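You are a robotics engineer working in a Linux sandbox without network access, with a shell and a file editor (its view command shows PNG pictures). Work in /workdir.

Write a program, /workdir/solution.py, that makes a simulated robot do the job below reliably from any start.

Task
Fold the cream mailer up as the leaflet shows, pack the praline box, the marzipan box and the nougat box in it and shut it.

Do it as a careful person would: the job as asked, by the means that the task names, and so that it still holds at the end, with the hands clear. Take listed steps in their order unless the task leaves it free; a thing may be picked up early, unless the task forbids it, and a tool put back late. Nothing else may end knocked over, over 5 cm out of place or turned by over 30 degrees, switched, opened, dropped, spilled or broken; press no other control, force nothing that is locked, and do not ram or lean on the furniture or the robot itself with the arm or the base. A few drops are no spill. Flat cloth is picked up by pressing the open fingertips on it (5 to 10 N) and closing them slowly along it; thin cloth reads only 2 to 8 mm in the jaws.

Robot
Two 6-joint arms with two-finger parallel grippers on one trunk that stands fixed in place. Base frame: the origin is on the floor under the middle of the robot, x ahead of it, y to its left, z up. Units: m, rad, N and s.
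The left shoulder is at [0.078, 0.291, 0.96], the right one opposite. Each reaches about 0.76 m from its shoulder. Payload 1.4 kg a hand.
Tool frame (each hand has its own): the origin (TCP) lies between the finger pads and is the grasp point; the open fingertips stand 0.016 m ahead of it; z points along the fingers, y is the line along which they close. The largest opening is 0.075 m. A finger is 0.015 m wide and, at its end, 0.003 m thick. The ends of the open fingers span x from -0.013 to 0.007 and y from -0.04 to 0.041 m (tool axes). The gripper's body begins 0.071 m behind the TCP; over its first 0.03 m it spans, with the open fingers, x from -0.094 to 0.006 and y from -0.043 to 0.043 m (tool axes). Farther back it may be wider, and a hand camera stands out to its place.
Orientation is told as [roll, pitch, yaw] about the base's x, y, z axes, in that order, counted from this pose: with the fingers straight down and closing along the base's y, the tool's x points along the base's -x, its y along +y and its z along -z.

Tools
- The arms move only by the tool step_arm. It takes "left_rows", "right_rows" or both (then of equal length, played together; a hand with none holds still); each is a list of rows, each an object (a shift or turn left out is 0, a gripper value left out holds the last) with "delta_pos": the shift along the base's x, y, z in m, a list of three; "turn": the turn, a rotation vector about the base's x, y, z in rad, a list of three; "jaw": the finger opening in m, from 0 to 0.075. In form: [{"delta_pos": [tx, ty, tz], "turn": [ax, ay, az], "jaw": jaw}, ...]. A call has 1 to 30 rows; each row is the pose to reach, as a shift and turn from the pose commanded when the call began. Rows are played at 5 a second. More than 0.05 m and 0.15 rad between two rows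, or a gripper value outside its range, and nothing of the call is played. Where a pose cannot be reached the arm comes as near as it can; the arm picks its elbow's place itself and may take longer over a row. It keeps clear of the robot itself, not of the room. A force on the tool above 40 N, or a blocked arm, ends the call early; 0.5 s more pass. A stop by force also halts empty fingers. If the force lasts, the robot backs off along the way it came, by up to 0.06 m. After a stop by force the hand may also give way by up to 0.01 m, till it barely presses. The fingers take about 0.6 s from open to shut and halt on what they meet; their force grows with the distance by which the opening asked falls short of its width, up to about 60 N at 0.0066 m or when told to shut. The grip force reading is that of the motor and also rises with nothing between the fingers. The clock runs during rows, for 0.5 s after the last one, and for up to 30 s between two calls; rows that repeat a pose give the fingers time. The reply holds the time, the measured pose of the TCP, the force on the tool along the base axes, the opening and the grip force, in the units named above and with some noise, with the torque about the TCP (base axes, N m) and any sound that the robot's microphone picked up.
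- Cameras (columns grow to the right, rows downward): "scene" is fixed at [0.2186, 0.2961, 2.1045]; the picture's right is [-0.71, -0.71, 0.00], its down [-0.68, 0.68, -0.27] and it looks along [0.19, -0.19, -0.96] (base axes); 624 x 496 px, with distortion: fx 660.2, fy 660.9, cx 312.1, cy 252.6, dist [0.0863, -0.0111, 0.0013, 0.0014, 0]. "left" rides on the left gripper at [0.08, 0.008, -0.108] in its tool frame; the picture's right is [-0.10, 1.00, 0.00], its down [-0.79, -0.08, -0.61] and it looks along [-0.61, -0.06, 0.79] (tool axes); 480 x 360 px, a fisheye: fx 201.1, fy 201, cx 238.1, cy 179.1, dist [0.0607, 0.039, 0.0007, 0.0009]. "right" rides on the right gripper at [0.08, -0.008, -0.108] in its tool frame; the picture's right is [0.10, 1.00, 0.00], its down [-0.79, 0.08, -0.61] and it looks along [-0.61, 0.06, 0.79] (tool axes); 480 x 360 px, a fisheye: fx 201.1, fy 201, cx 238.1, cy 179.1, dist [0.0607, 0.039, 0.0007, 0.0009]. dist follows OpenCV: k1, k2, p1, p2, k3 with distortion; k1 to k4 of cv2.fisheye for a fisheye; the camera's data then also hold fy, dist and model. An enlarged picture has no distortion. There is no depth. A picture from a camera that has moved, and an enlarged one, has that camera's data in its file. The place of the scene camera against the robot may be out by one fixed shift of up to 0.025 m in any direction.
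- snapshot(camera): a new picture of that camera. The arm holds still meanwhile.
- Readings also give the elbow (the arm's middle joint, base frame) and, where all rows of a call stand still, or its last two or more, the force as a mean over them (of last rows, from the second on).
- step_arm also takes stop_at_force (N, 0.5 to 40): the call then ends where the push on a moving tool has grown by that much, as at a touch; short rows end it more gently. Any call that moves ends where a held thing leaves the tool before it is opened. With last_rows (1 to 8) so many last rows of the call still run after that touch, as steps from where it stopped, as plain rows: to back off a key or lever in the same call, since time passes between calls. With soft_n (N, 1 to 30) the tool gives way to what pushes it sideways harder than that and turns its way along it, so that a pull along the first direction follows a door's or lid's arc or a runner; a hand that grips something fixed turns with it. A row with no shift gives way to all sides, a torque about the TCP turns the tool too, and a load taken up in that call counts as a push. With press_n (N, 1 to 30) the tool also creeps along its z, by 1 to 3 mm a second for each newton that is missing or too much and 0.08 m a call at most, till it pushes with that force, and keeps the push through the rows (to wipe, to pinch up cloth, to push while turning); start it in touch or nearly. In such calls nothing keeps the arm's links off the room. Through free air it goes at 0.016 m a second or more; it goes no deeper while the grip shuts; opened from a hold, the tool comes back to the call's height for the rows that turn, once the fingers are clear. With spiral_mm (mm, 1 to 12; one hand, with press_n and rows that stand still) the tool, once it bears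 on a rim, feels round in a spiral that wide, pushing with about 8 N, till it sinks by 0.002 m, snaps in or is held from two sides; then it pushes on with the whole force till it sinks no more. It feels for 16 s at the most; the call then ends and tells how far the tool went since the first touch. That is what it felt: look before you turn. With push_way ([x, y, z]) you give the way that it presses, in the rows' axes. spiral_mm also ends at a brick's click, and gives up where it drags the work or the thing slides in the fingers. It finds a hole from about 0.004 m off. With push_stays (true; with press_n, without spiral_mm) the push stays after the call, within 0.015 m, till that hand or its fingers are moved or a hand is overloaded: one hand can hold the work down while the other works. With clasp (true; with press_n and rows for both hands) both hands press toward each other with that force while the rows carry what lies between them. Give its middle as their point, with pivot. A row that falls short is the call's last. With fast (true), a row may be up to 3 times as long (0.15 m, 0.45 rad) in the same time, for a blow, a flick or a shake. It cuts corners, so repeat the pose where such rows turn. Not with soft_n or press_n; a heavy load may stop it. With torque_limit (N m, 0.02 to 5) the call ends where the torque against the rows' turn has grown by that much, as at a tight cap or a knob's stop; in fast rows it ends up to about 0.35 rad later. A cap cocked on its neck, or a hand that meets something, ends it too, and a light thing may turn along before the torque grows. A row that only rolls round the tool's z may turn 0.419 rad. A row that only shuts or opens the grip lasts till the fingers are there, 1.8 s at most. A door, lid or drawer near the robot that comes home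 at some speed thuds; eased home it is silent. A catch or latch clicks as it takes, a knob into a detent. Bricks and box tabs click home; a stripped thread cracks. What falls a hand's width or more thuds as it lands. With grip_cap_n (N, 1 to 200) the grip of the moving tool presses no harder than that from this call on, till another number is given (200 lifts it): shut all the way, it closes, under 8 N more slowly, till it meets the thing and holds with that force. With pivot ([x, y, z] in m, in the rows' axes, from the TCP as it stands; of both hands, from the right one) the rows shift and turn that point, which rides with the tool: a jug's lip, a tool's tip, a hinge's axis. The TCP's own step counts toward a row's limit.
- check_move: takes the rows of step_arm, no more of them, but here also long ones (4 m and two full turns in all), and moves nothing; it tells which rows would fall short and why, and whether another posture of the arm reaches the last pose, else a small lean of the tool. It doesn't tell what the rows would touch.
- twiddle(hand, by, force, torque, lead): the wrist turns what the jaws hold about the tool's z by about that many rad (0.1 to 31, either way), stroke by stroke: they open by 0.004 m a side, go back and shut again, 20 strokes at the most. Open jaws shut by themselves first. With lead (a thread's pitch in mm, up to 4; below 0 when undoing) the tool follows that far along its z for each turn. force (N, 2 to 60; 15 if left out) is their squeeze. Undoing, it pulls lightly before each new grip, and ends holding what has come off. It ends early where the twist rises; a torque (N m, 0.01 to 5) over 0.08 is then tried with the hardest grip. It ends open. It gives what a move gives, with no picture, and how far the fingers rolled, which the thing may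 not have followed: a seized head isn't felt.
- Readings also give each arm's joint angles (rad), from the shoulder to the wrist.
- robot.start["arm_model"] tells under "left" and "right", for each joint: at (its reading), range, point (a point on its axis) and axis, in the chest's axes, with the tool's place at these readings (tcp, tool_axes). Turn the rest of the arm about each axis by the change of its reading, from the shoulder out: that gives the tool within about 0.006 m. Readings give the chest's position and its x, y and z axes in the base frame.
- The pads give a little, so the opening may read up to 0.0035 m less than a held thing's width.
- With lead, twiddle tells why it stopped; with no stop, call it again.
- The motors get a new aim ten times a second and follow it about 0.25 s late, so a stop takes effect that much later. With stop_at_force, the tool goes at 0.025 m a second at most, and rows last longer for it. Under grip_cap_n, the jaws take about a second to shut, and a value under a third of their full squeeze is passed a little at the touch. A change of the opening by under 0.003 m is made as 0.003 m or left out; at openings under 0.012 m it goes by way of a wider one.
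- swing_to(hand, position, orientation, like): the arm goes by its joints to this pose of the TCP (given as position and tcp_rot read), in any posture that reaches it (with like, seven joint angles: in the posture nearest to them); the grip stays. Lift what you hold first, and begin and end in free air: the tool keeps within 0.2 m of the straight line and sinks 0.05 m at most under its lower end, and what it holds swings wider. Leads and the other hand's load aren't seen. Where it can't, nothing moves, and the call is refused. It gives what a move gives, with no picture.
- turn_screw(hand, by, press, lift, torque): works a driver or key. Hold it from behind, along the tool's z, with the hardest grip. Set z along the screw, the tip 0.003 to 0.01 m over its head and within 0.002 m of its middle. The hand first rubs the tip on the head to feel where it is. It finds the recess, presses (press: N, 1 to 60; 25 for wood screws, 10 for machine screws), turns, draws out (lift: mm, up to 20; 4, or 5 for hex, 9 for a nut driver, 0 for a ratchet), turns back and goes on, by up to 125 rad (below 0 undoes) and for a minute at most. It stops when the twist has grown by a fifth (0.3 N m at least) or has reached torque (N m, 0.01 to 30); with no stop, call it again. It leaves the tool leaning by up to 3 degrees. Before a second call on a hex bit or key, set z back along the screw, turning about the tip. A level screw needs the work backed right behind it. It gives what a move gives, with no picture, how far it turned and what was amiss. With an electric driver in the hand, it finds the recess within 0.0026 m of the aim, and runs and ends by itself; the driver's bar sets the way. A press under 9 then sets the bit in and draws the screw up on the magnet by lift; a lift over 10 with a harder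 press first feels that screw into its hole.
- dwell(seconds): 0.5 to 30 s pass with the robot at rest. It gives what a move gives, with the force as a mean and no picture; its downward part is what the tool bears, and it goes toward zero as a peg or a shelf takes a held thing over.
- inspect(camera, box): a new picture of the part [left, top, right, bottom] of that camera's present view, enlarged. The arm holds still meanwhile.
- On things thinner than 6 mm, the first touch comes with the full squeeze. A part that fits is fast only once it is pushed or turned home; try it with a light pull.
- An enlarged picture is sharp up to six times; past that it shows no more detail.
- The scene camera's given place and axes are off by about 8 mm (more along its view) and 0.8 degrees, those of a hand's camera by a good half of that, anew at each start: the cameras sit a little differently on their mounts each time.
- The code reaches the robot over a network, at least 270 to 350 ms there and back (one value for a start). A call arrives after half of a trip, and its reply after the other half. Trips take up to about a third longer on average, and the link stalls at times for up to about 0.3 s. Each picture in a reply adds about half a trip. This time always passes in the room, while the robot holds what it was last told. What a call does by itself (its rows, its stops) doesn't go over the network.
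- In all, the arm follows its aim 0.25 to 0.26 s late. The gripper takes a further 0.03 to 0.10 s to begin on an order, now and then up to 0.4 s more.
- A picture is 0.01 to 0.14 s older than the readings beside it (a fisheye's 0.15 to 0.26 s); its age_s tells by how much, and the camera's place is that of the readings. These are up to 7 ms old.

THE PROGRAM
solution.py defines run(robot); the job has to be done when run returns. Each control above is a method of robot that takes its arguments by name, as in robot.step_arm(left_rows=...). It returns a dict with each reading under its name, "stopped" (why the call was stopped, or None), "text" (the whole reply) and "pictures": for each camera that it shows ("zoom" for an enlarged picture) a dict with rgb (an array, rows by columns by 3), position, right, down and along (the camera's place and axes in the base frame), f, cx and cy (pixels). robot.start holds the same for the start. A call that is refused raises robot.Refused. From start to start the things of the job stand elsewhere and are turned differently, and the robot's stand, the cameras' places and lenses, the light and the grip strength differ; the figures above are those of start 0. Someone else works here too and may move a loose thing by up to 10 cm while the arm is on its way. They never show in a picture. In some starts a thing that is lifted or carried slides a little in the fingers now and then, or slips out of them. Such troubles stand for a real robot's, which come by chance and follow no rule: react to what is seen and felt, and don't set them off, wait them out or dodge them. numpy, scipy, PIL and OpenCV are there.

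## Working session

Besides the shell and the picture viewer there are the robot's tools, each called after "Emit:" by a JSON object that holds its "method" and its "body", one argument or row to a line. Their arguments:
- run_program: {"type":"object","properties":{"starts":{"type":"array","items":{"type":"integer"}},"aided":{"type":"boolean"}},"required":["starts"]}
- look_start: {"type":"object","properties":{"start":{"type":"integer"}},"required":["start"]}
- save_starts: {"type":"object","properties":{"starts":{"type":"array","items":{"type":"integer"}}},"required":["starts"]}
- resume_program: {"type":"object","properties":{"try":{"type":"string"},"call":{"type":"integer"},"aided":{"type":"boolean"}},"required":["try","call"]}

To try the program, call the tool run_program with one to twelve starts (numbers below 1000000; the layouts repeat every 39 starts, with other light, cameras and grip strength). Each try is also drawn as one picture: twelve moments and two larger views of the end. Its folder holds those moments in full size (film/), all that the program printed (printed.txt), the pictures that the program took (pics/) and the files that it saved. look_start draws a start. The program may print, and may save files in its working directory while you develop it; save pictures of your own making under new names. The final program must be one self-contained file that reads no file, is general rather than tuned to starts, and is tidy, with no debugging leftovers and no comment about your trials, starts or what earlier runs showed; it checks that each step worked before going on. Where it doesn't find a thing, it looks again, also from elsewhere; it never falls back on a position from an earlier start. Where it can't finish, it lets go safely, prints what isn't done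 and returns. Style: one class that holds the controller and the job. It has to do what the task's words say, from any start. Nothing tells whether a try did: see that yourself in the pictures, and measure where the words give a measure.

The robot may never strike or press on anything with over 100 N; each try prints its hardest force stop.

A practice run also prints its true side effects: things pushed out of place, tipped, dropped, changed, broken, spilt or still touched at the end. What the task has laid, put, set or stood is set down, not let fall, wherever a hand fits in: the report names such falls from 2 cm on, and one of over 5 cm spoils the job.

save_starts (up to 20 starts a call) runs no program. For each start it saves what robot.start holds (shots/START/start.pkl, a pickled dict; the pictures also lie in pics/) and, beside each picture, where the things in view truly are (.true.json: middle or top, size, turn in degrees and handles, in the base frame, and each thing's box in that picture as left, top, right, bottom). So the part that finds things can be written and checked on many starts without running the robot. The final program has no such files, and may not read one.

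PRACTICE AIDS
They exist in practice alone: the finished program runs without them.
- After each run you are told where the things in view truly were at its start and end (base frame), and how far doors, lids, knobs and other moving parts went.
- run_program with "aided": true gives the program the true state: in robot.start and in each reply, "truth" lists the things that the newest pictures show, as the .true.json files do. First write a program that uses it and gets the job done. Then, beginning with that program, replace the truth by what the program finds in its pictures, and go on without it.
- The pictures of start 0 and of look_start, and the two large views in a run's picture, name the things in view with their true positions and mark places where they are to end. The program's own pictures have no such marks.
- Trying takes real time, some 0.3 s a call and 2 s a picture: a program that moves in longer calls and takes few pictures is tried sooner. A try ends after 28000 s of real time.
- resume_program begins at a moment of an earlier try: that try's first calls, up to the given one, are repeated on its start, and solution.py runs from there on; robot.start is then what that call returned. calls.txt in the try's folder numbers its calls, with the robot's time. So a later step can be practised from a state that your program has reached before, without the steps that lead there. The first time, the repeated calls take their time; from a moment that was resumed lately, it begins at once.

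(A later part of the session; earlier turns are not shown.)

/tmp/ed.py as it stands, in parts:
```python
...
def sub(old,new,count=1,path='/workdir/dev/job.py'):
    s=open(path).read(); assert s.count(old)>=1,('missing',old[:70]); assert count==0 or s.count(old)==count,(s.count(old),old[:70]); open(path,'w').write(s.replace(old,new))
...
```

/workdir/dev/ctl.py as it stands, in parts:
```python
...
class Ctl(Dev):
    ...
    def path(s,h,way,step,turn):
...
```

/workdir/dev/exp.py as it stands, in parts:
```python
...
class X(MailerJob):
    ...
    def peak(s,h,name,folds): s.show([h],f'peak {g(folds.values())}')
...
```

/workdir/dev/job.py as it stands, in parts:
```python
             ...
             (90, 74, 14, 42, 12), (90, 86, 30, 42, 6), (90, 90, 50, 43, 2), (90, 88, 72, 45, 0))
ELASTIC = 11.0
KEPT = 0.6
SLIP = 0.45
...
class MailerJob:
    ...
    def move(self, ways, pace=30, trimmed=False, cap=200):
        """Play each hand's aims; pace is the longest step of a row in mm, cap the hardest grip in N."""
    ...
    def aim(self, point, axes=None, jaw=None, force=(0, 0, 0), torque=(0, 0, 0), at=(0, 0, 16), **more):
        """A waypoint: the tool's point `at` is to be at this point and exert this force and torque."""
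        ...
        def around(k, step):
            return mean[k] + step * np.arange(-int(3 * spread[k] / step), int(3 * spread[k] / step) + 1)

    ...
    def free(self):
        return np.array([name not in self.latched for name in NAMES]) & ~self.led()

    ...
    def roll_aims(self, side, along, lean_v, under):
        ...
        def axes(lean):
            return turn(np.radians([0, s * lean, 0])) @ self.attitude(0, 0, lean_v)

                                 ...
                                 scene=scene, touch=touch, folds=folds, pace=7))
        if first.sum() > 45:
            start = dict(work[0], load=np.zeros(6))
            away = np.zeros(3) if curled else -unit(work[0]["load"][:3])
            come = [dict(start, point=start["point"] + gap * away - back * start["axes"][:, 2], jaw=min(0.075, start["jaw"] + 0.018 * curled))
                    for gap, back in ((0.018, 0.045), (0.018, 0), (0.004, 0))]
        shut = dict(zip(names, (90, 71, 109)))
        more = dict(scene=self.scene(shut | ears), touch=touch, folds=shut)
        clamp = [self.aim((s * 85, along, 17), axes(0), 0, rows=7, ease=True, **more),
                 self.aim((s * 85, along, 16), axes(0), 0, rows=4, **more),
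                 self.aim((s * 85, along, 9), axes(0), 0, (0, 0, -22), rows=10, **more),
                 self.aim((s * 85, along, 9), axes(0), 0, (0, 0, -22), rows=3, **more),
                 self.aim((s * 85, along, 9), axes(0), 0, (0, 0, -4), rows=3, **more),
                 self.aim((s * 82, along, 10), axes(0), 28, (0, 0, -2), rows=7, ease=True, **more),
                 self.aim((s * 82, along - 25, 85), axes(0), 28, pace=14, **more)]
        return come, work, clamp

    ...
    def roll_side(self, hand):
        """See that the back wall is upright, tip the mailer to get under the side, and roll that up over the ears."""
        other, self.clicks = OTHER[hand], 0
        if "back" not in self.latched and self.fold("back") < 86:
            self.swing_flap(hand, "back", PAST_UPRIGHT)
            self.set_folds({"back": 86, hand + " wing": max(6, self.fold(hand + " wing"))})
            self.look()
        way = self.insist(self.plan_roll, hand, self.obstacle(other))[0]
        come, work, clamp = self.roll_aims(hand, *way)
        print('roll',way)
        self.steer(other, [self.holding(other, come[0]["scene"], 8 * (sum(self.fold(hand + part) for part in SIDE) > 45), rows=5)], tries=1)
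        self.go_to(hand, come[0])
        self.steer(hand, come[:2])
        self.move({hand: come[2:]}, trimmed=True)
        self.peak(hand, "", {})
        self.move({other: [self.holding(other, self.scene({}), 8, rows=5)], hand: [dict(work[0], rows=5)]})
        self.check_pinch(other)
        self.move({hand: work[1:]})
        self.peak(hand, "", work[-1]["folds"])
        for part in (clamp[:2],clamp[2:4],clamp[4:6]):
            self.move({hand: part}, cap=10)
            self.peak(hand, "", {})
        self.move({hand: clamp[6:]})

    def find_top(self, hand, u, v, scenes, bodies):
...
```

```bash
cd /workdir; grep -n "clamp" dev/job_ctx13.py; sed -n '/shut = dict(zip(names, (90, 71/,/return come, work, clamp/p' dev/job_ctx13.py; sed -n '/def sweep/,/def edge_system/p;/def apart/,/def spot_treat/p' dev/job.py
```

```text
1782:        """Aims that get under a flat side's end, roll it up over the ears with one finger and clamp it with both."""
1810:        clamp = [self.aim((s * 85, along, 13), axes(0), 0, rows=6, ease=True, **more),
1815:        return come, work, clamp
1820:            come, work, clamp = self.roll_aims(hand, along, lean_v)
1821:            found = self.bodies(hand, come + work[::4] + clamp[-2:])
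1830:        come, work, clamp = self.roll_aims(hand, *way)
1839:        self.move({hand: clamp})
        shut = dict(zip(names, (90, 71, 109)))
        more = dict(scene=self.scene(shut | ears), touch=touch, folds=shut)
        clamp = [self.aim((s * 85, along, 13), axes(0), 0, rows=6, ease=True, **more),
                 self.aim((s * 85, along, 11), axes(0), 0, (0, 0, -6), rows=8, **more),
                 self.aim((s * 85, along, 12), axes(0), 0, rows=2, **more),
                 self.aim((s * 82, along, 12), axes(0), 28, rows=7, ease=True, **more),
                 self.aim((s * 82, along - 25, 85), axes(0), 28, pace=14, **more)]
        return come, work, clamp
    def sweep(self, views):
        """Try all angles for the free creases whose panels are hardly seen where they should be."""
        angles, free = np.radians(np.arange(-70, 171, 5)), self.free()
        near = ["front", "lid", "tuck"] + [view["hand"] + part for view in views for part in EARS + (" outer", " wing")]
        for k in [NAMES.index(name) for name in near if free[NAMES.index(name)]]:
            now, state, scores = self.support(views, self.state)[0], self.state.copy(), []
            if now[k] < 5 and now[CARRIES[k]].sum() < 12 or NAMES[k] in ("front", "lid"):
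                for state[FOLD.start + k] in angles:
                    scores.append(self.support(views, state).sum())
                if max(scores) > now.sum() + 12: print('   sweep',NAMES[k],round(now[k],1),round(now[CARRIES[k]].sum(),1),round(now.sum()),round(self.fold(NAMES[k])),'->',round(np.degrees(angles[np.argmax(scores)])),round(max(scores)-now.sum(),1))
                if max(scores) > now.sum() + 12:
                    self.state[FOLD.start + k] = angles[np.argmax(scores)]
                    self.loosen(0, 0, 5 * CARRIES[k] * free)
                    self.track(views)

    def edge_system(self, view, state, match):
    def apart(first, second):
        """How far two places of the mailer put its parts from each other."""
        return np.linalg.norm(np.r_[first[:2] - second[:2], 0.12 * wrapped(first[2] - second[2])])

    def locate(self, views, thorough=False):
        """Find the mailer's place and creases in these pictures, whether or not the last step came off. Gives the fit."""
        expected, found = (self.state.copy(), self.cov.copy()), []
        free = self.free()
        change = (self.state[FOLD] - self.seen) * free
        doubt = np.maximum(np.abs(change) / 2.5, np.radians(np.where(free, 5, 2.5)) * (np.abs(self.state[FOLD]) > 0.1))
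        doubt = np.sqrt(np.maximum(doubt ** 2 - np.diag(self.cov)[FOLD], 0)) * [name not in self.latched for name in NAMES]
        chained = np.abs(change[PARENTS]).max() > 0.45
        for shift, yaw, share in ((6, 3, 1.0), (36, 10, 0.8)):
            for undone in (0, 0.5, 1) if chained else (0,):
                self.state, self.cov = expected[0].copy(), expected[1].copy()
                self.state[FOLD] -= undone * change
                self.loosen(shift, yaw, np.degrees(doubt))
                fit = self.track(views, start=self.search(views))
                found.append((share * self.support(views, self.state).sum() - 8 * (undone > 0), fit, self.state, self.cov))
            _, fit, self.state, self.cov = max(found, key=lambda result: result[0])
            if fit > 0.55:
                break
        if fit < 0.3:
            self.state, self.cov = expected
            return fit
        if thorough:
            self.sweep(views)
        self.seen = self.state[FOLD].copy()
        self.rests.update({name: self.fold(name) for name, led in zip(NAMES, self.led()) if not led})
        rots, shifts = self.scene({})
        for hand, (name, _) in self.held.items():
            (place, axes), k = self.true_pose(hand, self.last[hand]["q"]), NAMES.index(name)
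            self.held[hand] = name, ((place + axes @ TIP - shifts[k]) @ rots[k], rots[k].T @ axes)
        return fit

    def led(self):
        """Which creases lie between the floor and a pinched panel."""
        return CARRIES[:, [NAMES.index(name) for name, _ in self.held.values()]].any(1)

    def free(self):
        return np.array([name not in self.latched for name in NAMES]) & ~self.led()

    def glance(self, hand):
        """Check on the mailer from where the hand is."""
        expected = self.state[PLACE].copy()
        if self.locate([self.snap(hand)]) < 0.2 or self.apart(expected, self.state[PLACE]) > 0.025:
            raise Setback("the mailer is not where it was")

    def look(self):
        """Stand off with the free hands and see how the mailer is, from elsewhere if need be."""
        free = sorted(set(HANDS) - set(self.held), key=lambda hand: self.pose(hand)[0][2])
        for first in range(len(PARKS)):
            for hand in free:
                self.park(hand, first)
            if self.locate([self.snap(hand) for hand in free], True) > 0.3:
                return
            self.loosen(20, 8, [10 * (name not in self.latched and abs(self.fold(name)) > 6) for name in NAMES])
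        raise Setback("the mailer cannot be made out")

    def spot_treat(self, view, name):
```

```bash
cd /workdir; sed -n '/def course/,/def thread/p' dev/job.py
```

```text
    def course(self, *stops, step=8):
        """Crease angles in small steps from the present ones through the stops."""
        path = [{name: self.fold(name) for stop in stops for name in stop}]
        for stop in stops:
            start = path[-1]
            count = 1 + int(max(abs(angle - start[name]) for name, angle in stop.items()) / step)
            path += [{name: angle + (stop.get(name, angle) - angle) * (i + 1) / count for name, angle in start.items()}
                     for i in range(count)]
        return path

    def at_rest(self, path):
        """Where the creases spring back to after this course."""
        rests = {name: self.rests[name] for name in path[0]}
        for folds in path:
            for name, angle in folds.items():
                way = np.sign(angle - rests[name])
                if abs(angle - rests[name]) > ELASTIC:
                    rests[name] = way * max(way * rests[name], min(way * KEPT * (angle - way * ELASTIC), way * angle - ELASTIC))
        return rests

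    def effort(self, name, aim, folds, rests, press):
        """The force and torque at a pinch that hold the creases bent and press the floor on the table."""
        (rots, shifts), point, rows, wanted = aim["scene"], aim["point"], [], []
        for k in np.flatnonzero(CARRIES[1:, NAMES.index(name)]) + 1:
            hinge, axis = rots[k] @ HINGES[k] + shifts[k], rots[k] @ AXES[k]
            rows.append(np.r_[np.cross(axis, point - hinge), axis] / 0.01)
            bent = folds.get(NAMES[k], self.fold(NAMES[k])) - rests.get(NAMES[k], self.rests[NAMES[k]])
            wanted.append(SPRING[k] * np.radians(np.clip(bent, -YIELD, YIELD)) / 0.01)
        on_floor = np.block([[rots[0].T, np.zeros((3, 3))], [np.cross(rots[0].T, point - shifts[0]), rots[0].T]])
        spread = np.array([2, 2, 2, 0.25, 0.5, 0.15])
        rows = np.r_[rows, on_floor / spread[:, None], np.eye(6)[3:] / 0.4]
        return np.linalg.lstsq(rows, np.r_[wanted, 0, 0, -press / spread[2], np.zeros(6)])[0]

    @staticmethod
    def grasp(spot, into, side):
        """A pinch on the flat blank: the fingertips' spot and the tool's axes."""
        across = side * np.cross(UP, into)
        return np.array(spot), np.c_[across, np.cross(into, across), into]

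    def pinches(self, name):
        """Ways to pinch a panel."""
        if name == "lid":
            for s, angle, v, side in product((1, -1), (0, 6, 12, 24, 36), (0.161, 0.169, 0.177), (1, -1)):
                yield self.grasp((s * 0.068, v, 0), (-s * cosd(angle), -sind(angle), 0), side)
            return
        _, hinge, axis, outline = PANELS[name]
        outline, mask = np.array(outline) / 1000, MASKS[NAMES.index(name)]
        centre, out = (outline.min(0) + outline.max(0)) / 2, np.array([-axis[1], axis[0]])
        for angle in np.arange(-105, 106, 7.5):
            into = -turn(UP * np.radians(angle)) @ np.r_[out, 0]
            across = np.cross(UP, into)
            for share in (0, -0.14, 0.14, -0.28, 0.28):
                line = centre + across[:2] * share * np.ptp(outline @ across[:2]) - np.outer(np.arange(120) / 1000, into[:2])
                spot = line[np.argmin(covered(mask, line))] + 0.021 * into[:2]
                if covered(mask, spot + 0.008 * BALL[:, :2]).all() and (spot - np.array(hinge) / 1000) @ out > 0.018:
                    yield from (self.grasp(np.r_[spot, 0], into, side) for side in (1, -1))

    @staticmethod
    def on_panel(name, grasp, scene, jaw=0.0, back=0.0, **more):
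        """An aim that rides with a panel, `back` behind the grasp along the fingers."""
        (spot, grip), rot, shift = grasp, scene[0][NAMES.index(name)], scene[1][NAMES.index(name)]
        return dict(point=rot @ (spot - back * grip[:, 2]) + shift, axes=rot @ grip, at=TIP, jaw=jaw, scene=scene,
                    touch=dict.fromkeys([name] + [side + " wing" for side in HANDS if name == "lid"], 72), **more)

    def find_hold(self, hand, bodies, scenes, spots):
        """Aims for pressing the card down with the shut fingers, clear of the other arm's way."""
        other, best = cKDTree(np.concatenate(bodies + [self.obstacle(OTHER[hand]).data])), (-np.inf, None)
        for spot in spots:
            touch = {name: 14 for name, mask in zip(NAMES, MASKS) if covered(mask, np.array(spot) / 1000 + 0.02 * BALL[:, :2]).any()}
            touch["table"] = 14
            point = self.world(np.r_[spot, 4.0])
            away = (point - self.chain[hand]["points"][0])[:2]
            for way in HOLD_WAYS:
                cost = np.linalg.norm(np.subtract(spot, spots[0])) / 8 + max(0, np.hypot(*way[1:]) - 12) / 2.5
                axes = self.basis() @ self.attitude(*way)
                if 12 - cost <= best[0] or np.linalg.norm(away - 0.2 * axes[:2, 2]) > 0.52:
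                    continue
                aim = dict(point=point, axes=axes, at=TIP, jaw=0.0, touch=touch)
                aims = [dict(aim, scene=scene) for scene in scenes[::-1]] + [dict(aim, point=point + h * UP, scene=scenes[0]) for h in (0.02, 0.05)]
                spares = self.rehearse(hand, aims, other, best[0] + cost)[0]
                if len(spares) == len(aims) and min(spares) - cost > best[0]:
                    best = (min(spares) - cost, aim)
        if best[1] is None:
            raise Setback(f"the {hand} hand finds no spot to hold the mailer down")
        return best[1]

    def press(self, hand, aim, force):
        self.go_to(hand, dict(aim, point=aim["point"] + 0.05 * UP))
        self.move({hand: self.landing(aim, force)}, 15)

    @staticmethod
    def landing(aim, force):
        """Aims that set the fingertips down first and only then bear on them."""
        on = dict(aim, point=aim["point"] - 0.003 * UP, load=np.zeros(6))
        return [dict(on, point=aim["point"] + 0.01 * UP), dict(on, pace=4), dict(on, rows=2), dict(aim, load=np.r_[-force * UP, 0, 0, 0], rows=2)]

    def let_go(self, *hands):
        """Take pressing fingers off the card."""
        tips = {hand: place + axes @ TIP for hand in hands for place, axes in [self.pose(hand)]}
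        self.move({hand: [dict(point=tip + 0.004 * UP), dict(point=tip + 0.05 * UP)] for hand, tip in tips.items()}, 15)

    def plan_grip(self, hand, name, start, scenes, bodies):
        """The roomiest pinch on this panel that the hand can keep through the scenes, clear of the other arm's way."""
        other, best = cKDTree(np.concatenate(bodies + [np.zeros((1, 3))])), (0.0, None)
        for grasp in self.pinches(name):
            spares, bodies = self.rehearse(hand, [self.on_panel(name, grasp, scene, 0.003) for scene in scenes], other)
            come = len(spares) == len(scenes) and self.bodies(hand, [self.on_panel(name, grasp, start, OPEN, back) for back in (0, 0.022, self.clear_of(name))])
            if come:
                best = max(best, (min(come[0], *spares) + 300 * min(0.065, other.query(bodies[0])[0].min()), grasp), key=lambda way: way[0])
        if best[1] is None:
            raise Setback(f"the {hand} hand cannot take the {name}")
        return best[1]

    @staticmethod
    def clear_of(name):
        """How far behind a pinch the fingers are clear of the card."""
        return 0.085 if name == "lid" else 0.045

    def pinch(self, hand, name, grasp):
        self.go_to(hand, self.on_panel(name, grasp, self.scene({}), OPEN, self.clear_of(name)))
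        self.glance(hand)
        scene = self.scene({})
        self.steer(hand, [self.on_panel(name, grasp, scene, OPEN, back) for back in (self.clear_of(name), 0)], pace=12)
        self.held[hand] = name, grasp
        self.move({hand: [self.on_panel(name, grasp, scene, 0.008, rows=3, ease=True), self.on_panel(name, grasp, scene, rows=5)]}, trimmed=True)
        self.check_pinch(hand)

    def gripping(self, hand):
        return self.reading[hand + "_width"] > 0.001

    def check_pinch(self, hand):
        if not self.gripping(hand):
            raise Setback(f"the {hand} hand does not have the {self.held[hand][0]}")

    def holding(self, hand, scene, press=0.0, **more):
        return self.on_panel(*self.held[hand], scene, load=np.r_[-press * UP, 0, 0, 0], **more)

    def lead(self, hand, path, press=0.0, stay=0, heave=lambda folds: 0.0):
        """Lead the creases by the pinched panel along the course, as far as the hand reaches, and stay for so many seconds.

        press is the force on the floor, heave gives a downward force that the creases take on top of their own."""
        (name, grasp), aims = self.held[hand], []
        for count, folds in enumerate(path, 1):
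            aim = self.on_panel(name, grasp, self.scene(folds), folds=folds)
            aims.append(dict(aim, load=self.effort(name, aim, folds, self.at_rest(path[:count]), press) - heave(folds) * np.r_[UP, 0, 0, 0]))
        aims[1:] = takewhile(lambda aim: self.joints_for(hand, aim["point"] - aim["axes"] @ TIP, aim["axes"], self.last[hand]["q"])[1], aims[1:])
        self.move({hand: aims + [dict(aims[-1], rows=2 + 5 * stay)]}, 10)
        self.rests.update(self.at_rest(path[:len(aims)]))
        self.check_pinch(hand)

    def sprung(self):
        """Where the creases that a hand holds would rest without it."""
        return {name: self.rests[name] for name, led in zip(NAMES, self.led()) if led}

    def relax(self, hand):
        self.lead(hand, self.course(self.sprung()))

    def tow(self, hand, goal):
        """Draw the mailer over the table by the pinched panel."""
        places = self.route(goal)
        aims = [self.on_panel(*self.held[hand], self.scene({}, place), load=self.last[hand]["load"]) for place in places]
        self.move({hand: aims + [dict(aims[-1], rows=2)]}, 15)
        self.state[PLACE] = places[-1]
        self.check_pinch(hand)

    def release(self, hand):
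        (name, grasp), scene = self.held.pop(hand), self.scene({})
        self.move({hand: [self.on_panel(name, grasp, scene, OPEN, rows=4), self.on_panel(name, grasp, scene, OPEN, self.clear_of(name))]}, 12)

    # ---- moving the mailer ----

    def leeway(self, places):
        """For each place of the mailer, how far it keeps from the things round it, in mm."""
        card = self.edge_points(*self.scene({}, np.zeros(3)), UP, slice(None, None, 4))[0]
        points = (card[:, 0] + 1j * card[:, 1]) * np.exp(1j * places[:, 2:]) + places[:, :2] @ [[1], [1j]]
        spare = (np.minimum(points.real.mean(1) - 0.02, places[:, 0] + 0.03) - self.table_edge) * 1000
        for centre, yaw, half in self.blocks.values():
            near = (points - centre[:2] @ [1, 1j]) * np.exp(-1j * yaw)
            beside = np.maximum(np.abs(near.real) - half[0], np.abs(near.imag) - half[1])
            spare = np.minimum(spare, np.maximum(beside, card[:, 2] - centre[2] - half[2]).min(1) * 1000)
        return spare

    def suppose(self, places, plan):
        """The first of these places at which the plan can be made, and that plan."""
        state, last = self.state.copy(), dict(self.last)
        for place in places:
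            self.state[PLACE] = place
            try:
                return place, plan()
            except Setback:
                continue
            finally:
                self.state, self.last = state.copy(), dict(last)
        raise Setback("the hands find no place where they can work on the mailer")

    def places_near(self, x, y, yaw, inset=0.06):
        """Free places for the standing mailer, so far in from the table's edge; the nearest to this one first."""
        steps = np.array(list(product((0, -0.025, 0.025, -0.05), (0, 0.04, -0.04, 0.08, 0.12, 0.16, 0.2), (0, -10, 10, -20))))
        steps = steps[np.argsort(np.linalg.norm(steps / (0.025, 0.05, 9), axis=1), kind="stable")]
        places = (steps + (x, y, yaw)) * (1, 1, np.pi / 180)
        return places[(self.leeway(places) > 15) & (places[:, 0] > self.table_edge + inset)][:14]

    def flat_places(self):
        """Free places at which the right hand reaches the wing and can lead it over; the best first."""
        wanted = np.clip(self.table_edge + 0.07, 0.335, 0.365)
        places = np.array([(x, y, np.radians(-107 - (x - 0.325) * 200)) for x in np.arange(0.315, 0.38, 0.01) for y in np.arange(0.16, 0.33, 0.02)])
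        cost = np.hypot(2 * (places[:, 0] - wanted), places[:, 1] - 0.2) + 0.01 * np.maximum(25 - self.leeway(places), 0)
        return places[np.argsort(cost)[:8]]

    def arrange(self, plan, places, within=np.inf):
        """Make the plan. If it cannot be made here, or not so near to one of the places, bring the mailer to the first that allows it."""
        for moves in range(10):
            here, others = self.state[PLACE].copy(), list(places())
            stay = moves > 4 or min((self.apart(here, place) for place in others), default=0) < within
            goal, made = self.suppose([here] + others if stay else others + [here], plan)
            if goal is here:
                return made
            self.bring(goal)
            self.look()
        raise Setback("the mailer does not come to where the hands can work on it")

    def bring(self, goal):
        """Take the mailer toward this place: by a wall or wing if one can be pinched, else by pressing on it."""
        scenes = [self.scene({}, place) for place in self.route(goal)[::-4]]
        ways = list(product(["front"] * (self.fold("front") > 50) + [side + " wing" for side in HANDS if self.fold("back") > 20], HANDS))
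        for name, hand in ways:
            try:
                grasp = self.plan_grip(hand, name, self.scene({}), scenes, [])
            except Setback:
                continue
            self.pinch(hand, name, grasp)
            self.tow(hand, goal)
            return self.release(hand)
        self.slide(self.route(goal))

    def route(self, goal):
        """Places in small steps from the blank's present one to the goal, round what is in the way."""
        start, best = self.state[PLACE].copy(), (np.inf, None)
        start[2] = goal[2] + wrapped(start[2] - goal[2])
        parts = np.linspace(0, 1, 13)[1:, None]
        for *shift, share in [(0, 0, 0.5)] + list(product(np.arange(-0.12, 0.121, 0.04), np.arange(-0.08, 0.161, 0.04), (0, 0.25, 0.5, 0.75, 1))):
            via = np.r_[(start[:2] + goal[:2]) / 2 + shift, start[2] + share * (goal[2] - start[2])]
            places = np.r_[[start], start + parts * (via - start), via + parts * (goal - via)]
            length = np.cumsum(np.r_[0, np.linalg.norm(np.diff(places, axis=0) * (1, 1, 0.15), axis=1)])
            if length[-1] < best[0]:
                spare = self.leeway(places)
                cost = length[-1] + 0.02 * np.maximum(min(25, spare[0], spare[-1]) - 3 - spare, 0).max()
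                steps = np.linspace(0, length[-1], 2 + int(length[-1] / 0.012))
                if cost < best[0]:
                    best = (cost, np.array([np.interp(steps, length, column) for column in places.T]).T)
        return best[1]

    def plan_slide(self, places):
        """Tracks for both hands' fingertips on the flat card, along as many of the places as they can follow."""
< truncated lines 255-298 >
...00 * self.apart(places[0], goal) ** 0.5 / 12, 5)
        self.state[PLACE] = goal

    def leant(self, hand, point):
        """Fingers down, with the wrist leant toward the shoulder by as much as the distance asks."""
        way = point - self.chain[hand]["points"][0]
        lean = np.interp(np.hypot(*way[:2]), (0.4, 0.48, 0.62), (0, 8, 36))
        return turn(UP * np.arctan2(way[1], way[0])) @ turn(np.radians([0, -lean, 0])) @ DOWNWARD

    # ---- the back and front walls ----

    def by_flap(self, name, axes, far, height, jaw=28, force=(0, 0), aside=0.0, **more):
        """An aim for the outer fingertip, so far out from a flat flap's crease and so high."""
        out, _, middle = outer_edge(name)
        return self.aim(middle + far * out + height * UP + aside * np.cross(UP, out), axes, jaw,
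                        force[0] * out + force[1] * UP, at=(0, jaw / 2 * np.sign(axes[:, 1] @ out), 16),
                        scene=self.scene(more.get("folds", {})), touch={name: 70, "table": 12}, **more)

    def lift_by_edge(self, hand, name, axes, push):
        """Press one fingertip against a flat flap's cut edge and raise the flap by friction."""
        reach = outer_edge(name)[1]
        self.move({hand: [self.by_flap(name, axes, reach + 7, 25), self.by_flap(name, axes, reach + 7, 0, force=(0, -3), pace=5),
                          self.by_flap(name, axes, reach + 7, 0, force=(0, -3), rows=2),
                          self.by_flap(name, axes, reach, 0, force=(-push, -4), rows=5, most=FARTHEST_PUSH)]})
        hinge, out, angle, extra = self.by_flap(name, axes, 0, 1.5), self.basis() @ outer_edge(name)[0], 0, 1.5
        for _ in range(9):
            goal, way = angle + 14, angle + 7
            aim = self.by_flap(name, axes, reach * cosd(goal), 1 + reach * sind(goal), rows=3, most=FARTHEST_PUSH, force=(
                -push * cosd(way) - extra * sind(way), -push * sind(way) + extra * cosd(way)))
            self.move({hand: [aim]})
            place, rot = self.pose(hand)
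            offset = (place + rot @ aim["at"] - hinge["point"]) * 1000
            angle = np.degrees(np.arctan2(offset[2] - 2, offset @ out))
            extra = np.clip(extra + (goal - angle - 3) / 10, 0.5, 4.5)
            self.peak(hand, name, {name: angle})
            if angle > 43 or np.hypot(offset[2], offset @ out) < reach - 9:
                break
        angle = np.clip(angle, 20, 55)
        self.set_folds(self.at_rest([{name: angle}]))
        self.move({hand: [self.by_flap(name, axes, (reach + 3) * cosd(angle), (reach + 3) * sind(angle), rows=3),
                          self.by_flap(name, axes, reach + 8, 35)]}, 10)

    def push_over(self, name, axes, first, last, aside=0.0):
        """Aims that hook one finger under a slightly raised flap and carry its edge round the crease."""
        out, reach, _ = outer_edge(name)
        lean = np.degrees(np.arctan2(-axes[:, 2] @ out, -axes[2, 2]))

        def at(angle, gap, pushing):
            turned = min(angle + lean, 90)
            far, beside = reach - 13 * sind(turned), 13 * cosd(turned) + 1.5 * sind(turned)
            force = pushing * SPRING[NAMES.index(name)] * np.radians(min(angle - first + 5, YIELD)) / far * 1000
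            return self.by_flap(name, axes, far * cosd(angle) + beside * sind(angle) + gap, 1.5 + far * sind(angle) - beside * cosd(angle),
                                32, (-force * sind(angle), force * cosd(angle)), aside, pace=7, folds={name: angle})

        rest = self.at_rest([{name: last}])[name]
        come = [self.by_flap(name, axes, reach * cosd(first) + 8, reach * sind(first) + 15, 32, aside=aside, folds={name: first}), at(first, 9, 0)]
        work = [at(angle, -2 * cosd(min(angle + lean, 90)), 1) for angle in np.linspace(first, last, 2 + int((last - first) / 8))]
        leave = [at(angle, 0, 0.5 * (angle > rest + 11)) for angle in np.linspace(last, rest, 2 + int((last - rest) / 12))[1:]]
        leave += [at(rest, 10, 0), self.by_flap(name, axes, reach * cosd(rest) + 12, reach + 20, 32, aside=aside, folds={name: rest})]
        return come, work, leave

    def bodies(self, hand, aims, other=None):
        """The least spare room along these aims and the arm's points, or None where one cannot be taken."""
        spares, bodies = self.rehearse(hand, aims, other)
        return (min(spares), bodies) if len(spares) == len(aims) else None

    def wing_axes(self, aims_for, leans):
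        """The right tool's axes, as upright as may be, with which one pad faces the flat wing's outer edge."""
        best = (-np.inf, None, None)
        for lean_u, lean_v, heading in product((10, 14, 18), leans, (0, 10, -10)):
            cost = (lean_u - 10) / 1.5 + abs(lean_v + 14) / 6 + abs(heading) / 3
            if 12 - cost > best[0]:
                axes = self.attitude(heading, lean_u, lean_v)
                found = self.bodies("right", aims_for(axes))
                if found and found[0] - cost > best[0]:
                    best = (found[0] - cost, axes, found[1])
        if best[1] is None:
            raise Setback("the right hand cannot get at the wing")
        return best[1:]

    def plan_wing(self):
        name = "right wing"
        lift, first = self.wing_axes(lambda axes: [self.by_flap(name, axes, outer_edge(name)[1] + 9, 2), self.by_flap(name, axes, 36, 42)], (-14, -19, -6))
        push, second = self.wing_axes(lambda axes: sum(self.push_over(name, axes, 20, WING_UP), [])[::2], (-14, -20, -26, -32, -38, -6))
        hold = self.find_hold("left", first + second, [self.scene({name: 0}), self.scene({name: WING_UP})], [(-50, 181), (-35, 181), (-65, 181)])
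        self.set_folds({name: 50})
        self.plan_back()
        return lift, push, hold

    def raise_wing(self):
        """Lift the right wing by its edge and push it up, so that there is something to take the blank by."""
        name, (lift, push, hold) = "right wing", self.arrange(self.plan_wing, self.flat_places, 0.014)
        print('wing',-100*lift[:,2],-100*push[:,2],'hold',self.local(hold['point']),np.degrees(np.arccos(-hold['axes'][2,2])))
        self.press("left", hold, 18)
        for force in [*np.roll((8, 9, 10, 6, 7), self.tries["raising the wing"] - 1)[:4], None]:
            self.go_to("right", self.by_flap(name, lift, outer_edge(name)[1] + 7, 25))
            self.glance("right")
            if self.fold(name) > 13:
                break
            if force is None:
                raise Setback("the wing slips off the fingertip")
            self.lift_by_edge("right", name, lift, force)
        come, work, leave = self.push_over(name, push, self.fold(name), WING_UP)
        self.steer("right", come)
        self.move({"right": work + [dict(work[-1], rows=3)]}, trimmed=True)
        self.peak("right", name, {name: WING_UP})
        self.move({"right": leave})
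        self.let_go("left")

    def plan_back(self):
        """The pinch on the right wing that leads the back wall farthest over, its course, and the left hand's hold."""
        name, ears = "right wing", [side + " back ear" for side in HANDS]
        stops = [{"back": back, "lid": lid, name: wing} | dict.fromkeys(ears, min(ear, self.fold(ears[0]), 0))
                 for back, lid, wing, ear in BACK_COURSE if back > self.fold("back") + 15]
        path = self.course(*stops, step=7)
        scenes, found = [self.scene(folds) for folds in path], []
        for grasp in self.pinches(name):
            aims = [self.on_panel(name, grasp, scenes[0], OPEN, back) for back in (0, 0.022, 0.045)]
            spares, bodies = self.rehearse("right", aims + [self.on_panel(name, grasp, scene, 0.003) for scene in scenes])
            if len(spares) > 3 and path[len(spares) - 4]["back"] > 152:
                found.append((len(spares) - 3, min(spares[:-1]) + np.mean(spares), grasp, bodies))
        if not found:
            raise Setback("the right hand cannot lead the back wall over")
        count, _, grasp, bodies = max(found, key=lambda way: way[:2])
        return grasp, path[:count], self.find_hold("left", bodies, scenes[:count:3] + [scenes[count - 1]], FLOOR_SPOTS)

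    def raise_back(self):
        """Lead the back wall far over by the wing, with the lid kept up, so that it springs back to upright."""
        grasp, path, hold = self.arrange(self.plan_back, self.flat_places)
        print('back', path[-1]['back'], grasp[0] * 1000, grasp[1][:, 2], self.local(hold['point']))
        self.press("left", hold, 12)
        self.pinch("right", "right wing", grasp)
        self.lead("right", path, 5, 1, lambda folds: np.interp(folds["back"], (126, 136), (0, 12)))
        self.peak("right", "", path[-1])
        if self.pose("right")[0][2] - self.true_pose("right", self.last["right"]["q"])[0][2] > 0.005:
            self.lead("right", self.course({"back": self.fold("back")}), 5, 1, lambda folds: 18)
        self.reading = self.robot.dwell(seconds=28)
        self.peak("right", "", path[-1])
        self.relax("right")
        self.set_folds({side + " back ear": self.rests[side + " back ear"] for side in HANDS})
        self.let_go("left")
        self.park("left")
        if self.fold("front") < 20:
            return self.crease_front()
        self.release("right")

    def plan_crease(self, grasp):
        """Aims that swing the floor up by the wing about the front wall's crease, and the left hand's hold on that wall."""
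        angles = np.linspace(0, 75, 11)
        aims = [self.on_panel("right wing", grasp, self.scene({"front": a}, tip=("front", a)), 0.003) for a in angles]
        bodies = self.rehearse("right", aims)[1]
        if len(bodies) < 10:
            raise Setback("the floor cannot be swung up")
        aims = aims[:len(bodies)]
        spots = [(u, v) for u in (-40, -65, -15) for v in (-72, -82)]
        return aims, angles[len(aims) - 1], self.find_hold("left", bodies, [aim["scene"] for aim in aims[::3] + aims[-1:]], spots)

    def crease_front(self):
        """Hold the front wall down and swing the floor up by the wing, so that the wall stays a little raised."""
        def plan(start):
            tipped = [self.scene({"front": a}, tip=("front", a)) for a in (0, 35, 68)]
            grasp = self.held["right"][1] if self.held else self.plan_grip("right", "right wing", start, tipped, [])
            self.last["right"] = dict(q=self.joints_at("right", self.on_panel("right wing", grasp, tipped[0])), jaw=0.003)
            self.plan_crease(grasp)
            self.set_folds({"front": 31})
            self.plan_push()
            return grasp

        def plan_from_here():
            start = self.scene({})
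            return self.suppose(self.places_near(0.42, 0.2, -92, 0.095), lambda: plan(start))

        place, grasp = plan_from_here() if self.held else self.arrange(plan_from_here, lambda: self.places_near(0.42, 0.2, -92, 0.095))
        if not self.held:
            self.pinch("right", "right wing", grasp)
        self.tow("right", place)
        self.look()
        aims, peak, hold = self.insist(self.plan_crease, self.held["right"][1])
        print('crease', place * [1000, 1000, 57.3], peak, self.local(hold['point']),-100*hold['axes'][:,2]@self.basis())
        self.press("left", hold, 16)
        aims = [dict(aim, jaw=0.0, load=np.r_[aim["scene"][0][0][:, 2] * 3 * i / 10, 0, 0, 0]) for i, aim in enumerate(aims)]
        self.move({"right": aims + [dict(aims[-1], rows=10)]}, 12)
        self.peak("right", "front", {"front": peak})
        self.set_folds(self.at_rest([{"front": peak}]))
        self.move({"right": [dict(aim, load=np.zeros(6)) for aim in aims[:3:-1]]}, 15)
        self.move({"right": [dict(aims[0], load=np.zeros(6))],
                   "left": [dict(point=hold["point"] + step) for step in ((0, 0, 0.005), (-0.02, 0, 0.07))]}, 15)
        self.release("right")

    def plan_push(self):
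        """The left hand's pinch on the front wall, the angle to which it pushes the wall up for that, and the right hand's hold."""
        found = []
        for slant, angle in product((-12, 0, 8, 16, 24), (62, 69, 76)):
            grasp = self.grasp((-0.03, -0.098, 0), (sind(slant), cosd(slant), 0), 1)
            aims = sum(self.push_aims(grasp, angle), [])[::2]
            clear = self.bodies("left", aims)
            if clear and (last := self.farthest("left", "front", grasp, angle)) > 108:
                found.append((clear[0] + (slant - angle) / 4 + min(last, 118) / 2, grasp, angle, aims, clear[1]))
        for _, grasp, angle, aims, bodies in sorted(found, key=lambda way: -way[0])[:3]:
            try:
                spots = [(u, v) for u in (40, 52, 64) for v in (4, 16, -8)]
                return grasp, angle, self.find_hold("right", bodies, [aims[0]["scene"], aims[-1]["scene"]], spots)
            except Setback:
                continue
        raise Setback("the hands find no way to push the front wall over")

    def push_aims(self, grasp, angle):
        axes = self.basis().T @ self.on_panel("front", grasp, self.scene({"front": angle}))["axes"]
        return self.push_over("front", axes, self.fold("front"), angle, 1000 * grasp[0][0])[:2]

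    def farthest(self, hand, name, grasp, first):
        """The angle up to which the hand can lead a panel by this pinch."""
        return first + 6 * len(self.rehearse(hand, (self.on_panel(name, grasp, self.scene({name: angle}), 0.003) for angle in range(first + 6, 150, 6)))[0])

    def push_front(self):
        """Push the front wall up between the fingers, pinch it and lead it over, so that it stays up."""
        grasp, angle, hold = self.arrange(self.plan_push, lambda: self.places_near(0.42, 0.2, -92))
        print('front',grasp[1][:,2],angle,self.farthest("left", "front", grasp, angle),'hold',self.local(hold['point']),-100*hold['axes'][:,2]@self.basis())
        self.press("right", hold, 20)
        self.go_to("left", self.push_aims(grasp, angle)[0][0])
        self.glance("left")
        come, work = self.push_aims(grasp, angle)
        self.steer("left", come)
        self.move({"left": work, "right": [dict(hold, load=np.r_[-20 * UP - aim["load"][:3], 0, 0, 0]) for aim in work]}, trimmed=True)
        self.peak("left", "front", work[-1]["folds"])
        self.held["left"], scene = ("front", grasp), self.scene({})
        self.rests.update(self.at_rest([work[-1]["folds"]]))
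        self.move({"left": [self.on_panel("front", grasp, scene, jaw, load=work[-1]["load"], rows=5, ease=jaw > 0) for jaw in (0.008, 0.0)]}, trimmed=True)
        self.check_pinch("left")
        self.lead("left", self.course({"front": angle}), 5)
        self.let_go("right")
        self.park("right")
        self.lead("left", self.course({"front": self.farthest("left", "front", grasp, angle)}), 5, 2)
        self.peak("left", "front", {})
        self.relax("left")
        self.release("left")

    # ---- the ears and the sides ----

    def thread(self, hand, station, keys, ways):
```

```bash
cd /workdir; sed -n '/def support/,/def sweep/p;/def edge_system/,/def top_view/p' dev/job.py; cat dev/ed.py; cat dev/ltest.py
```

```text
    def support(self, views, state, moves=np.zeros((1, 2))):
        """How much the pictures speak for each panel in this state, with the mailer shifted by each of these moves."""
        total = 0
        for view in views:
            pick, points, _, normal = self.edges_in_sight(view, state, 2)
            ways = np.round(np.arctan2(normal[:, 1], normal[:, 0]) * 9 / np.pi).astype(int) % 18
            pixels = project(view, points + np.c_[moves, 0 * moves[:, 0]][:, None])
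            total += self.pixel_values(view["maps"], pixels, ways) @ np.eye(len(NAMES))[EDGE_PANEL[pick]]
        return total

    def search(self, views):
        """Find the place and the loose creases' angles roughly, within what is allowed for them."""
        spread, mean, state = np.sqrt(np.diag(self.cov)), self.state, self.state.copy()

        def around(k, step):
            return mean[k] + step * np.arange(-int(3 * spread[k] / step), int(3 * spread[k] / step) + 1)

        for size, step, angle in ((3, 0.005, 0.06), (2, 0.003, 0.035)):
            for view in views:
                view["maps"] = self.edge_maps(view, size)
            spots, best = np.array(list(product(around(PLACE.start, step), around(PLACE.start + 1, step)))), -np.inf
            yaws = around(PLACE.stop - 1, angle)
            if size == 2:
                spots, yaws = spots[np.abs(spots - state[PLACE][:2]).max(1) < 0.012], yaws[np.abs(yaws - state[PLACE][2]) < 0.12]
            trial = state.copy()
            for trial[PLACE.stop - 1] in yaws:
                doubt = (((np.c_[spots, np.full(len(spots), trial[PLACE][2])] - mean[PLACE]) / spread[PLACE]) ** 2).sum(1)
                scores = self.support(views, trial, spots - trial[PLACE][:2]).sum(1) - doubt
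                if scores.max() > best:
                    best, state[PLACE] = scores.max(), (*spots[scores.argmax()], trial[PLACE][2])
            for k in FOLD.start + np.flatnonzero(spread[FOLD] > 0.03):
                angles, scores = around(k, angle), []
                for state[k] in angles:
                    scores.append(self.support(views, state).sum() - 0.7 * ((state[k] - mean[k]) / spread[k]) ** 2)
                state[k] = angles[np.argmax(scores)]
        return state

    def sweep(self, views):
    def edge_system(self, view, state, match):
        """Distances of the model's edges from the matched ones in pixels, and their derivatives."""
        pick, found, normal, _ = match
        rots, shifts = self.frames(state)
        points = self.edge_points(rots, shifts, view["place"], pick)[0]
        seen = project(view, points)
        slope = np.stack([((project(view, points + d) - seen) * normal).sum(1) for d in np.eye(3) * 1e-5], 1) / 1e-5
        jac = np.zeros((len(pick), len(state)))
        jac[:, PLACE] = np.c_[slope[:, :2], np.cross(points - shifts[0], slope)[:, 2]]
        for k, name in enumerate(NAMES[1:], 1):
            hinge = rots[k] @ np.r_[PANELS[name][1], 0] / 1000 + shifts[k]
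            axis = rots[k] @ np.r_[PANELS[name][2], 0]
            jac[:, FOLD.start + k] = np.cross(points - hinge, slope) @ axis * CARRIES[k][EDGE_PANEL[pick]]
        jac[:, ARM[view["hand"]]] = -np.c_[np.cross(points - view["place"], slope), slope] @ view["twists"]
        return ((seen - found) * normal).sum(1), jac

    def camera_twists(self, view, state):
        place, axes = self.camera_pose(view, state)
        moved = [self.camera_pose(view, state + d) for d in np.eye(len(state))[ARM[view["hand"]]] * 1e-4]
        return np.array([np.r_[cv2.Rodrigues(r @ axes.T)[0].ravel(), p - place] for p, r in moved]).T / 1e-4

    def loosen(self, shift, yaw, folds=np.zeros(len(NAMES))):
        """Allow for what may have moved since the last picture, in mm and degrees."""
        self.cov += np.diag(np.r_[np.zeros(PLACE.start), shift / 1000, shift / 1000, np.radians(np.r_[yaw, folds])] ** 2)

    def track(self, views, reaches=(4, 3, 2, 2), start=None):
        """Refine the whole estimate on these pictures; gives the share of the expected edges that fit."""
        mean, cov = self.state.copy(), self.cov.copy()
        for view in views:
            block = np.arange(len(mean))[ARM[view["hand"]]]
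            mean[block[15:]] = cov[block[15:]] = cov[:, block[15:]] = 0
            cov[block, block] += (ARM_SPREAD * np.where(np.arange(21) < 15, 0.02, 1)) ** 2
        state, prior = (mean if start is None else start).copy(), np.linalg.inv(cov)
        for reach in reaches:
            for view in views:
                view["place"], view["axes"] = self.camera_pose(view, state)
                view["twists"] = self.camera_twists(view, state)
            matches, scale = [self.match_edges(view, state, reach) for view in views], max(reach / 4, 0.6)
            for _ in range(3):
                info, pull, misses = prior.copy(), prior @ (state - mean), []
                for view, match in zip(views, matches):
                    view["place"], view["axes"] = self.camera_pose(view, state)
                    miss, jac = self.edge_system(view, state, match)
                    weight = 1 / (1 + (miss / scale) ** 2) ** 2 / (2.5 * scale) ** 2
                    info += jac.T * weight @ jac
                    pull += jac.T @ (weight * miss)
                    misses.append(miss)
                state -= np.linalg.solve(info, pull)
        self.state, self.cov = state, np.linalg.inv(info)
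        return (np.abs(np.concatenate(misses)) < 1).sum() / max(60, sum(match[3] for match in matches))

    def top_view(self, view, height, pitch):
import re
def sub(old,new,count=1,path='/workdir/dev/job.py'):
    s=open(path).read(); assert s.count(old)>=1,('missing',old[:70]); assert count==0 or s.count(old)==count,(s.count(old),old[:70]); open(path,'w').write(s.replace(old,new))
def func(name,new,path='/workdir/dev/job.py'):
    s=open(path).read(); m=re.search(r'(    @staticmethod\n)?    def '+name+r'\(.*?\n(?=\n    (def |@|# ----)|\n\n|\Z)',s,re.S); assert m,name
    open(path,'w').write(s[:m.start()]+(new.strip('\n')+'\n' if new else '')+s[m.end()+(0 if new else 1):])
"""re-run locate on logged pictures with the logged prior: ltest.py RUNS [calls]"""
import sys; sys.path.insert(0,'/workdir/dev')
from replay import *
import vtest
calls=[int(c) for c in sys.argv[2].split(',')] if len(sys.argv)>2 else None
for run,d,es in vtest.cases(sys.argv[1].split(',')):
    e=es[-1]
    if calls and e['call'] not in calls or 'seen' not in e['all'] or not e['tag']: continue
    J=job_at(d,e,X); J.cov=e['all']['cov'].copy(); t=time.time()
    V=[J.make_view(x['cam'],picture(x)) for x in es]
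    if min(v['place'][2] for v in V)>0.98:
        import io,contextlib; o=io.StringIO()
        with contextlib.redirect_stdout(o): J.locate(V,True)
        if 'sweep' in o.getvalue() or calls: print(run,f'{J.cpu:.1f}s',o.getvalue().replace('\n',';'))
```

```bash
cd /workdir; cp dev/job.py dev/job_ctx14.py; cat > /tmp/e7.py <<'EOF'
import sys; sys.path.insert(0,'/workdir/dev')
from ed import *
s=open('/workdir/dev/job.py').read()
a=s.index('        clamp = [self.aim((s * 85, along, 17)'); b=s.index('        return come, work, clamp')
sub(s[a:b],'''        clamp = [self.aim((s * 85, along, 13), axes(0), 0, rows=6, ease=True, **more),
                 self.aim((s * 85, along, 11), axes(0), 0, (0, 0, -6), rows=8, **more),
                 self.aim((s * 85, along, 10), axes(0), 0, (0, 0, -3), rows=2, **more),
                 self.aim((s * 82, along, 11), axes(0), 28, rows=7, ease=True, **more),
                 self.aim((s * 82, along - 25, 85), axes(0), 28, pace=14, **more)]
''')
sub('''        for part in (clamp[:2],clamp[2:4],clamp[4:6]):
            self.move({hand: part}, cap=10)
            self.peak(hand, "", {})
        self.move({hand: clamp[6:]})
''','''        self.move({hand: clamp[:3]})
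        self.peak(hand, "", {})
        self.move({hand: clamp[3:]})
''')
sub('np.radians(np.arange(-70, 171, 5)), self.free()','np.arange(*RESTING, 0.085), self.free()')
sub('''                angles, scores = around(k, angle), []
''','''                angles, scores = np.clip(around(k, angle), RESTING[0], max(RESTING[1], mean[k])), []
''')
sub('ELASTIC = 11.0\n','RESTING = (-1.25, 1.8)\nELASTIC = 11.0\n')
EOF
python3 /tmp/e7.py; cat dev/dryall.py; time python3 dev/dryall.py 12 2>&1 | tail -30 | cut -c1-150
```

```text
import sys; sys.path.insert(0,'/workdir/dev')
from dry import *
import cProfile, pstats
"""dryall.py START [step-number] [check] [prof]"""
start=int(sys.argv[1]); F=install(start,'check' in sys.argv); os.makedirs('/tmp/dry',exist_ok=True); os.chdir('/tmp/dry')
job.MOST_TRIES=1
if 'v' in sys.argv: verbose()
J=X(F); t0=time.process_time(); n=0
def note(s,d):
    global n; n+=1
    pickle.dump({k:v for k,v in s.__dict__.items() if k!='robot'},open(f'/tmp/dry/s{start}_{n}.pkl','wb'))
    print(f"== {n} {d} sim {F.clock:.0f} cpu {time.process_time()-t0:.0f} at {g(s.state[PLACE]*[1000,1000,57.3])}",flush=True)
X.note=note
if len(sys.argv)>2 and sys.argv[2].isdigit(): J.__dict__.update(pickle.load(open(f'/tmp/dry/s{start}_{sys.argv[2]}.pkl','rb'))); n=int(sys.argv[2])-1
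else: J.survey()
pr=cProfile.Profile()
if 'prof' in sys.argv: pr.enable()
print('LEFT:',J.work(),f'sim {F.clock:.0f} cpu {time.process_time()-t0:.0f}')
if 'prof' in sys.argv: pr.disable(); pstats.Stats(pr).strip_dirs().sort_stats('cumtime').print_stats(32)
swing right back ear 47,-0,88 64,19,75 64,19,75 64,19,75 64,0,77 64,-0,77 64,-0,77 47,-20,86 46,-39,80 46,-39,80
== 7 rolling the right side up sim 365 cpu 32 at 420,200,-92
swing back 91,-0,41 91,16,39
roll (-15, -15, 20)
== 8 pressing the right side home sim 427 cpu 34 at 420,200,-92
== 9 holding the front wall for the left side sim 457 cpu 35 at 420,200,-92
side [420. 200. -92.] [  26.2 -106.     0. ] [-0.8  0.6  0. ]
== 10 turning the left front ear in sim 471 cpu 41 at 420,200,-92
swing left front ear -46,-39,80 -46,-39,80 -64,-19,75 -64,-19,75 -64,0,77 -64,19,75 -64,19,75 -64,19,75
== 11 turning the left back ear in sim 501 cpu 45 at 420,200,-92
swing left back ear -47,-0,88 -47,-0,88 -47,20,86 -47,20,86 -64,0,77 -64,-0,77 -64,-0,77 -64,-0,77 -47,-20,86 -46,-39,80
== 12 rolling the left side up sim 540 cpu 48 at 420,200,-92
roll (-5, -22, 20)
== 13 pressing the left side home sim 581 cpu 48 at 420,200,-92
== 14 packing the praline box sim 612 cpu 49 at 420,200,-92
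praline box (12, 27, 0, 0) 15
== 15 packing the marzipan box sim 691 cpu 51 at 380,90,-90
marzipan box (0, 27, 0, 0) -15
== 16 packing the nougat box sim 741 cpu 51 at 380,90,-90
nougat box (0, 27, 0, 0) 0
== 17 folding the tuck sim 790 cpu 52 at 380,90,-90
flaps lid -18 [ 68. 169.   0.] [-1. -0.  0.]
swing tuck -26,-21,94 0,-21,98 -0,-21,98 -0,-21,98 -0,-21,98 -0,-21,98 -0,-21,98 -0,-41,91
swing left wing -91,-16,39 -91,-16,39 -91,-16,39 -76,-35,54 -76,-35,54 -76,-35,54 -76,-35,54 -76,-35,54
== 18 folding the right wing sim 903 cpu 79 at 380,130,-90
flaps tuck -29.000000000000004 [ -1.4 270.4   0. ] [ 0.9 -0.5  0. ]
swing right wing 91,16,39 91,16,39 91,16,39 79,-0,62 64,-19,75 64,-19,75 62,-37,69 60,-57,57
== 19 shutting the lid sim 960 cpu 88 at 380,130,-90
shut left (-30, -90, -8)
LEFT: None sim 1018 cpu 88
real	1m34.617s
user	1m29.133s
sys	0m0.353s
```

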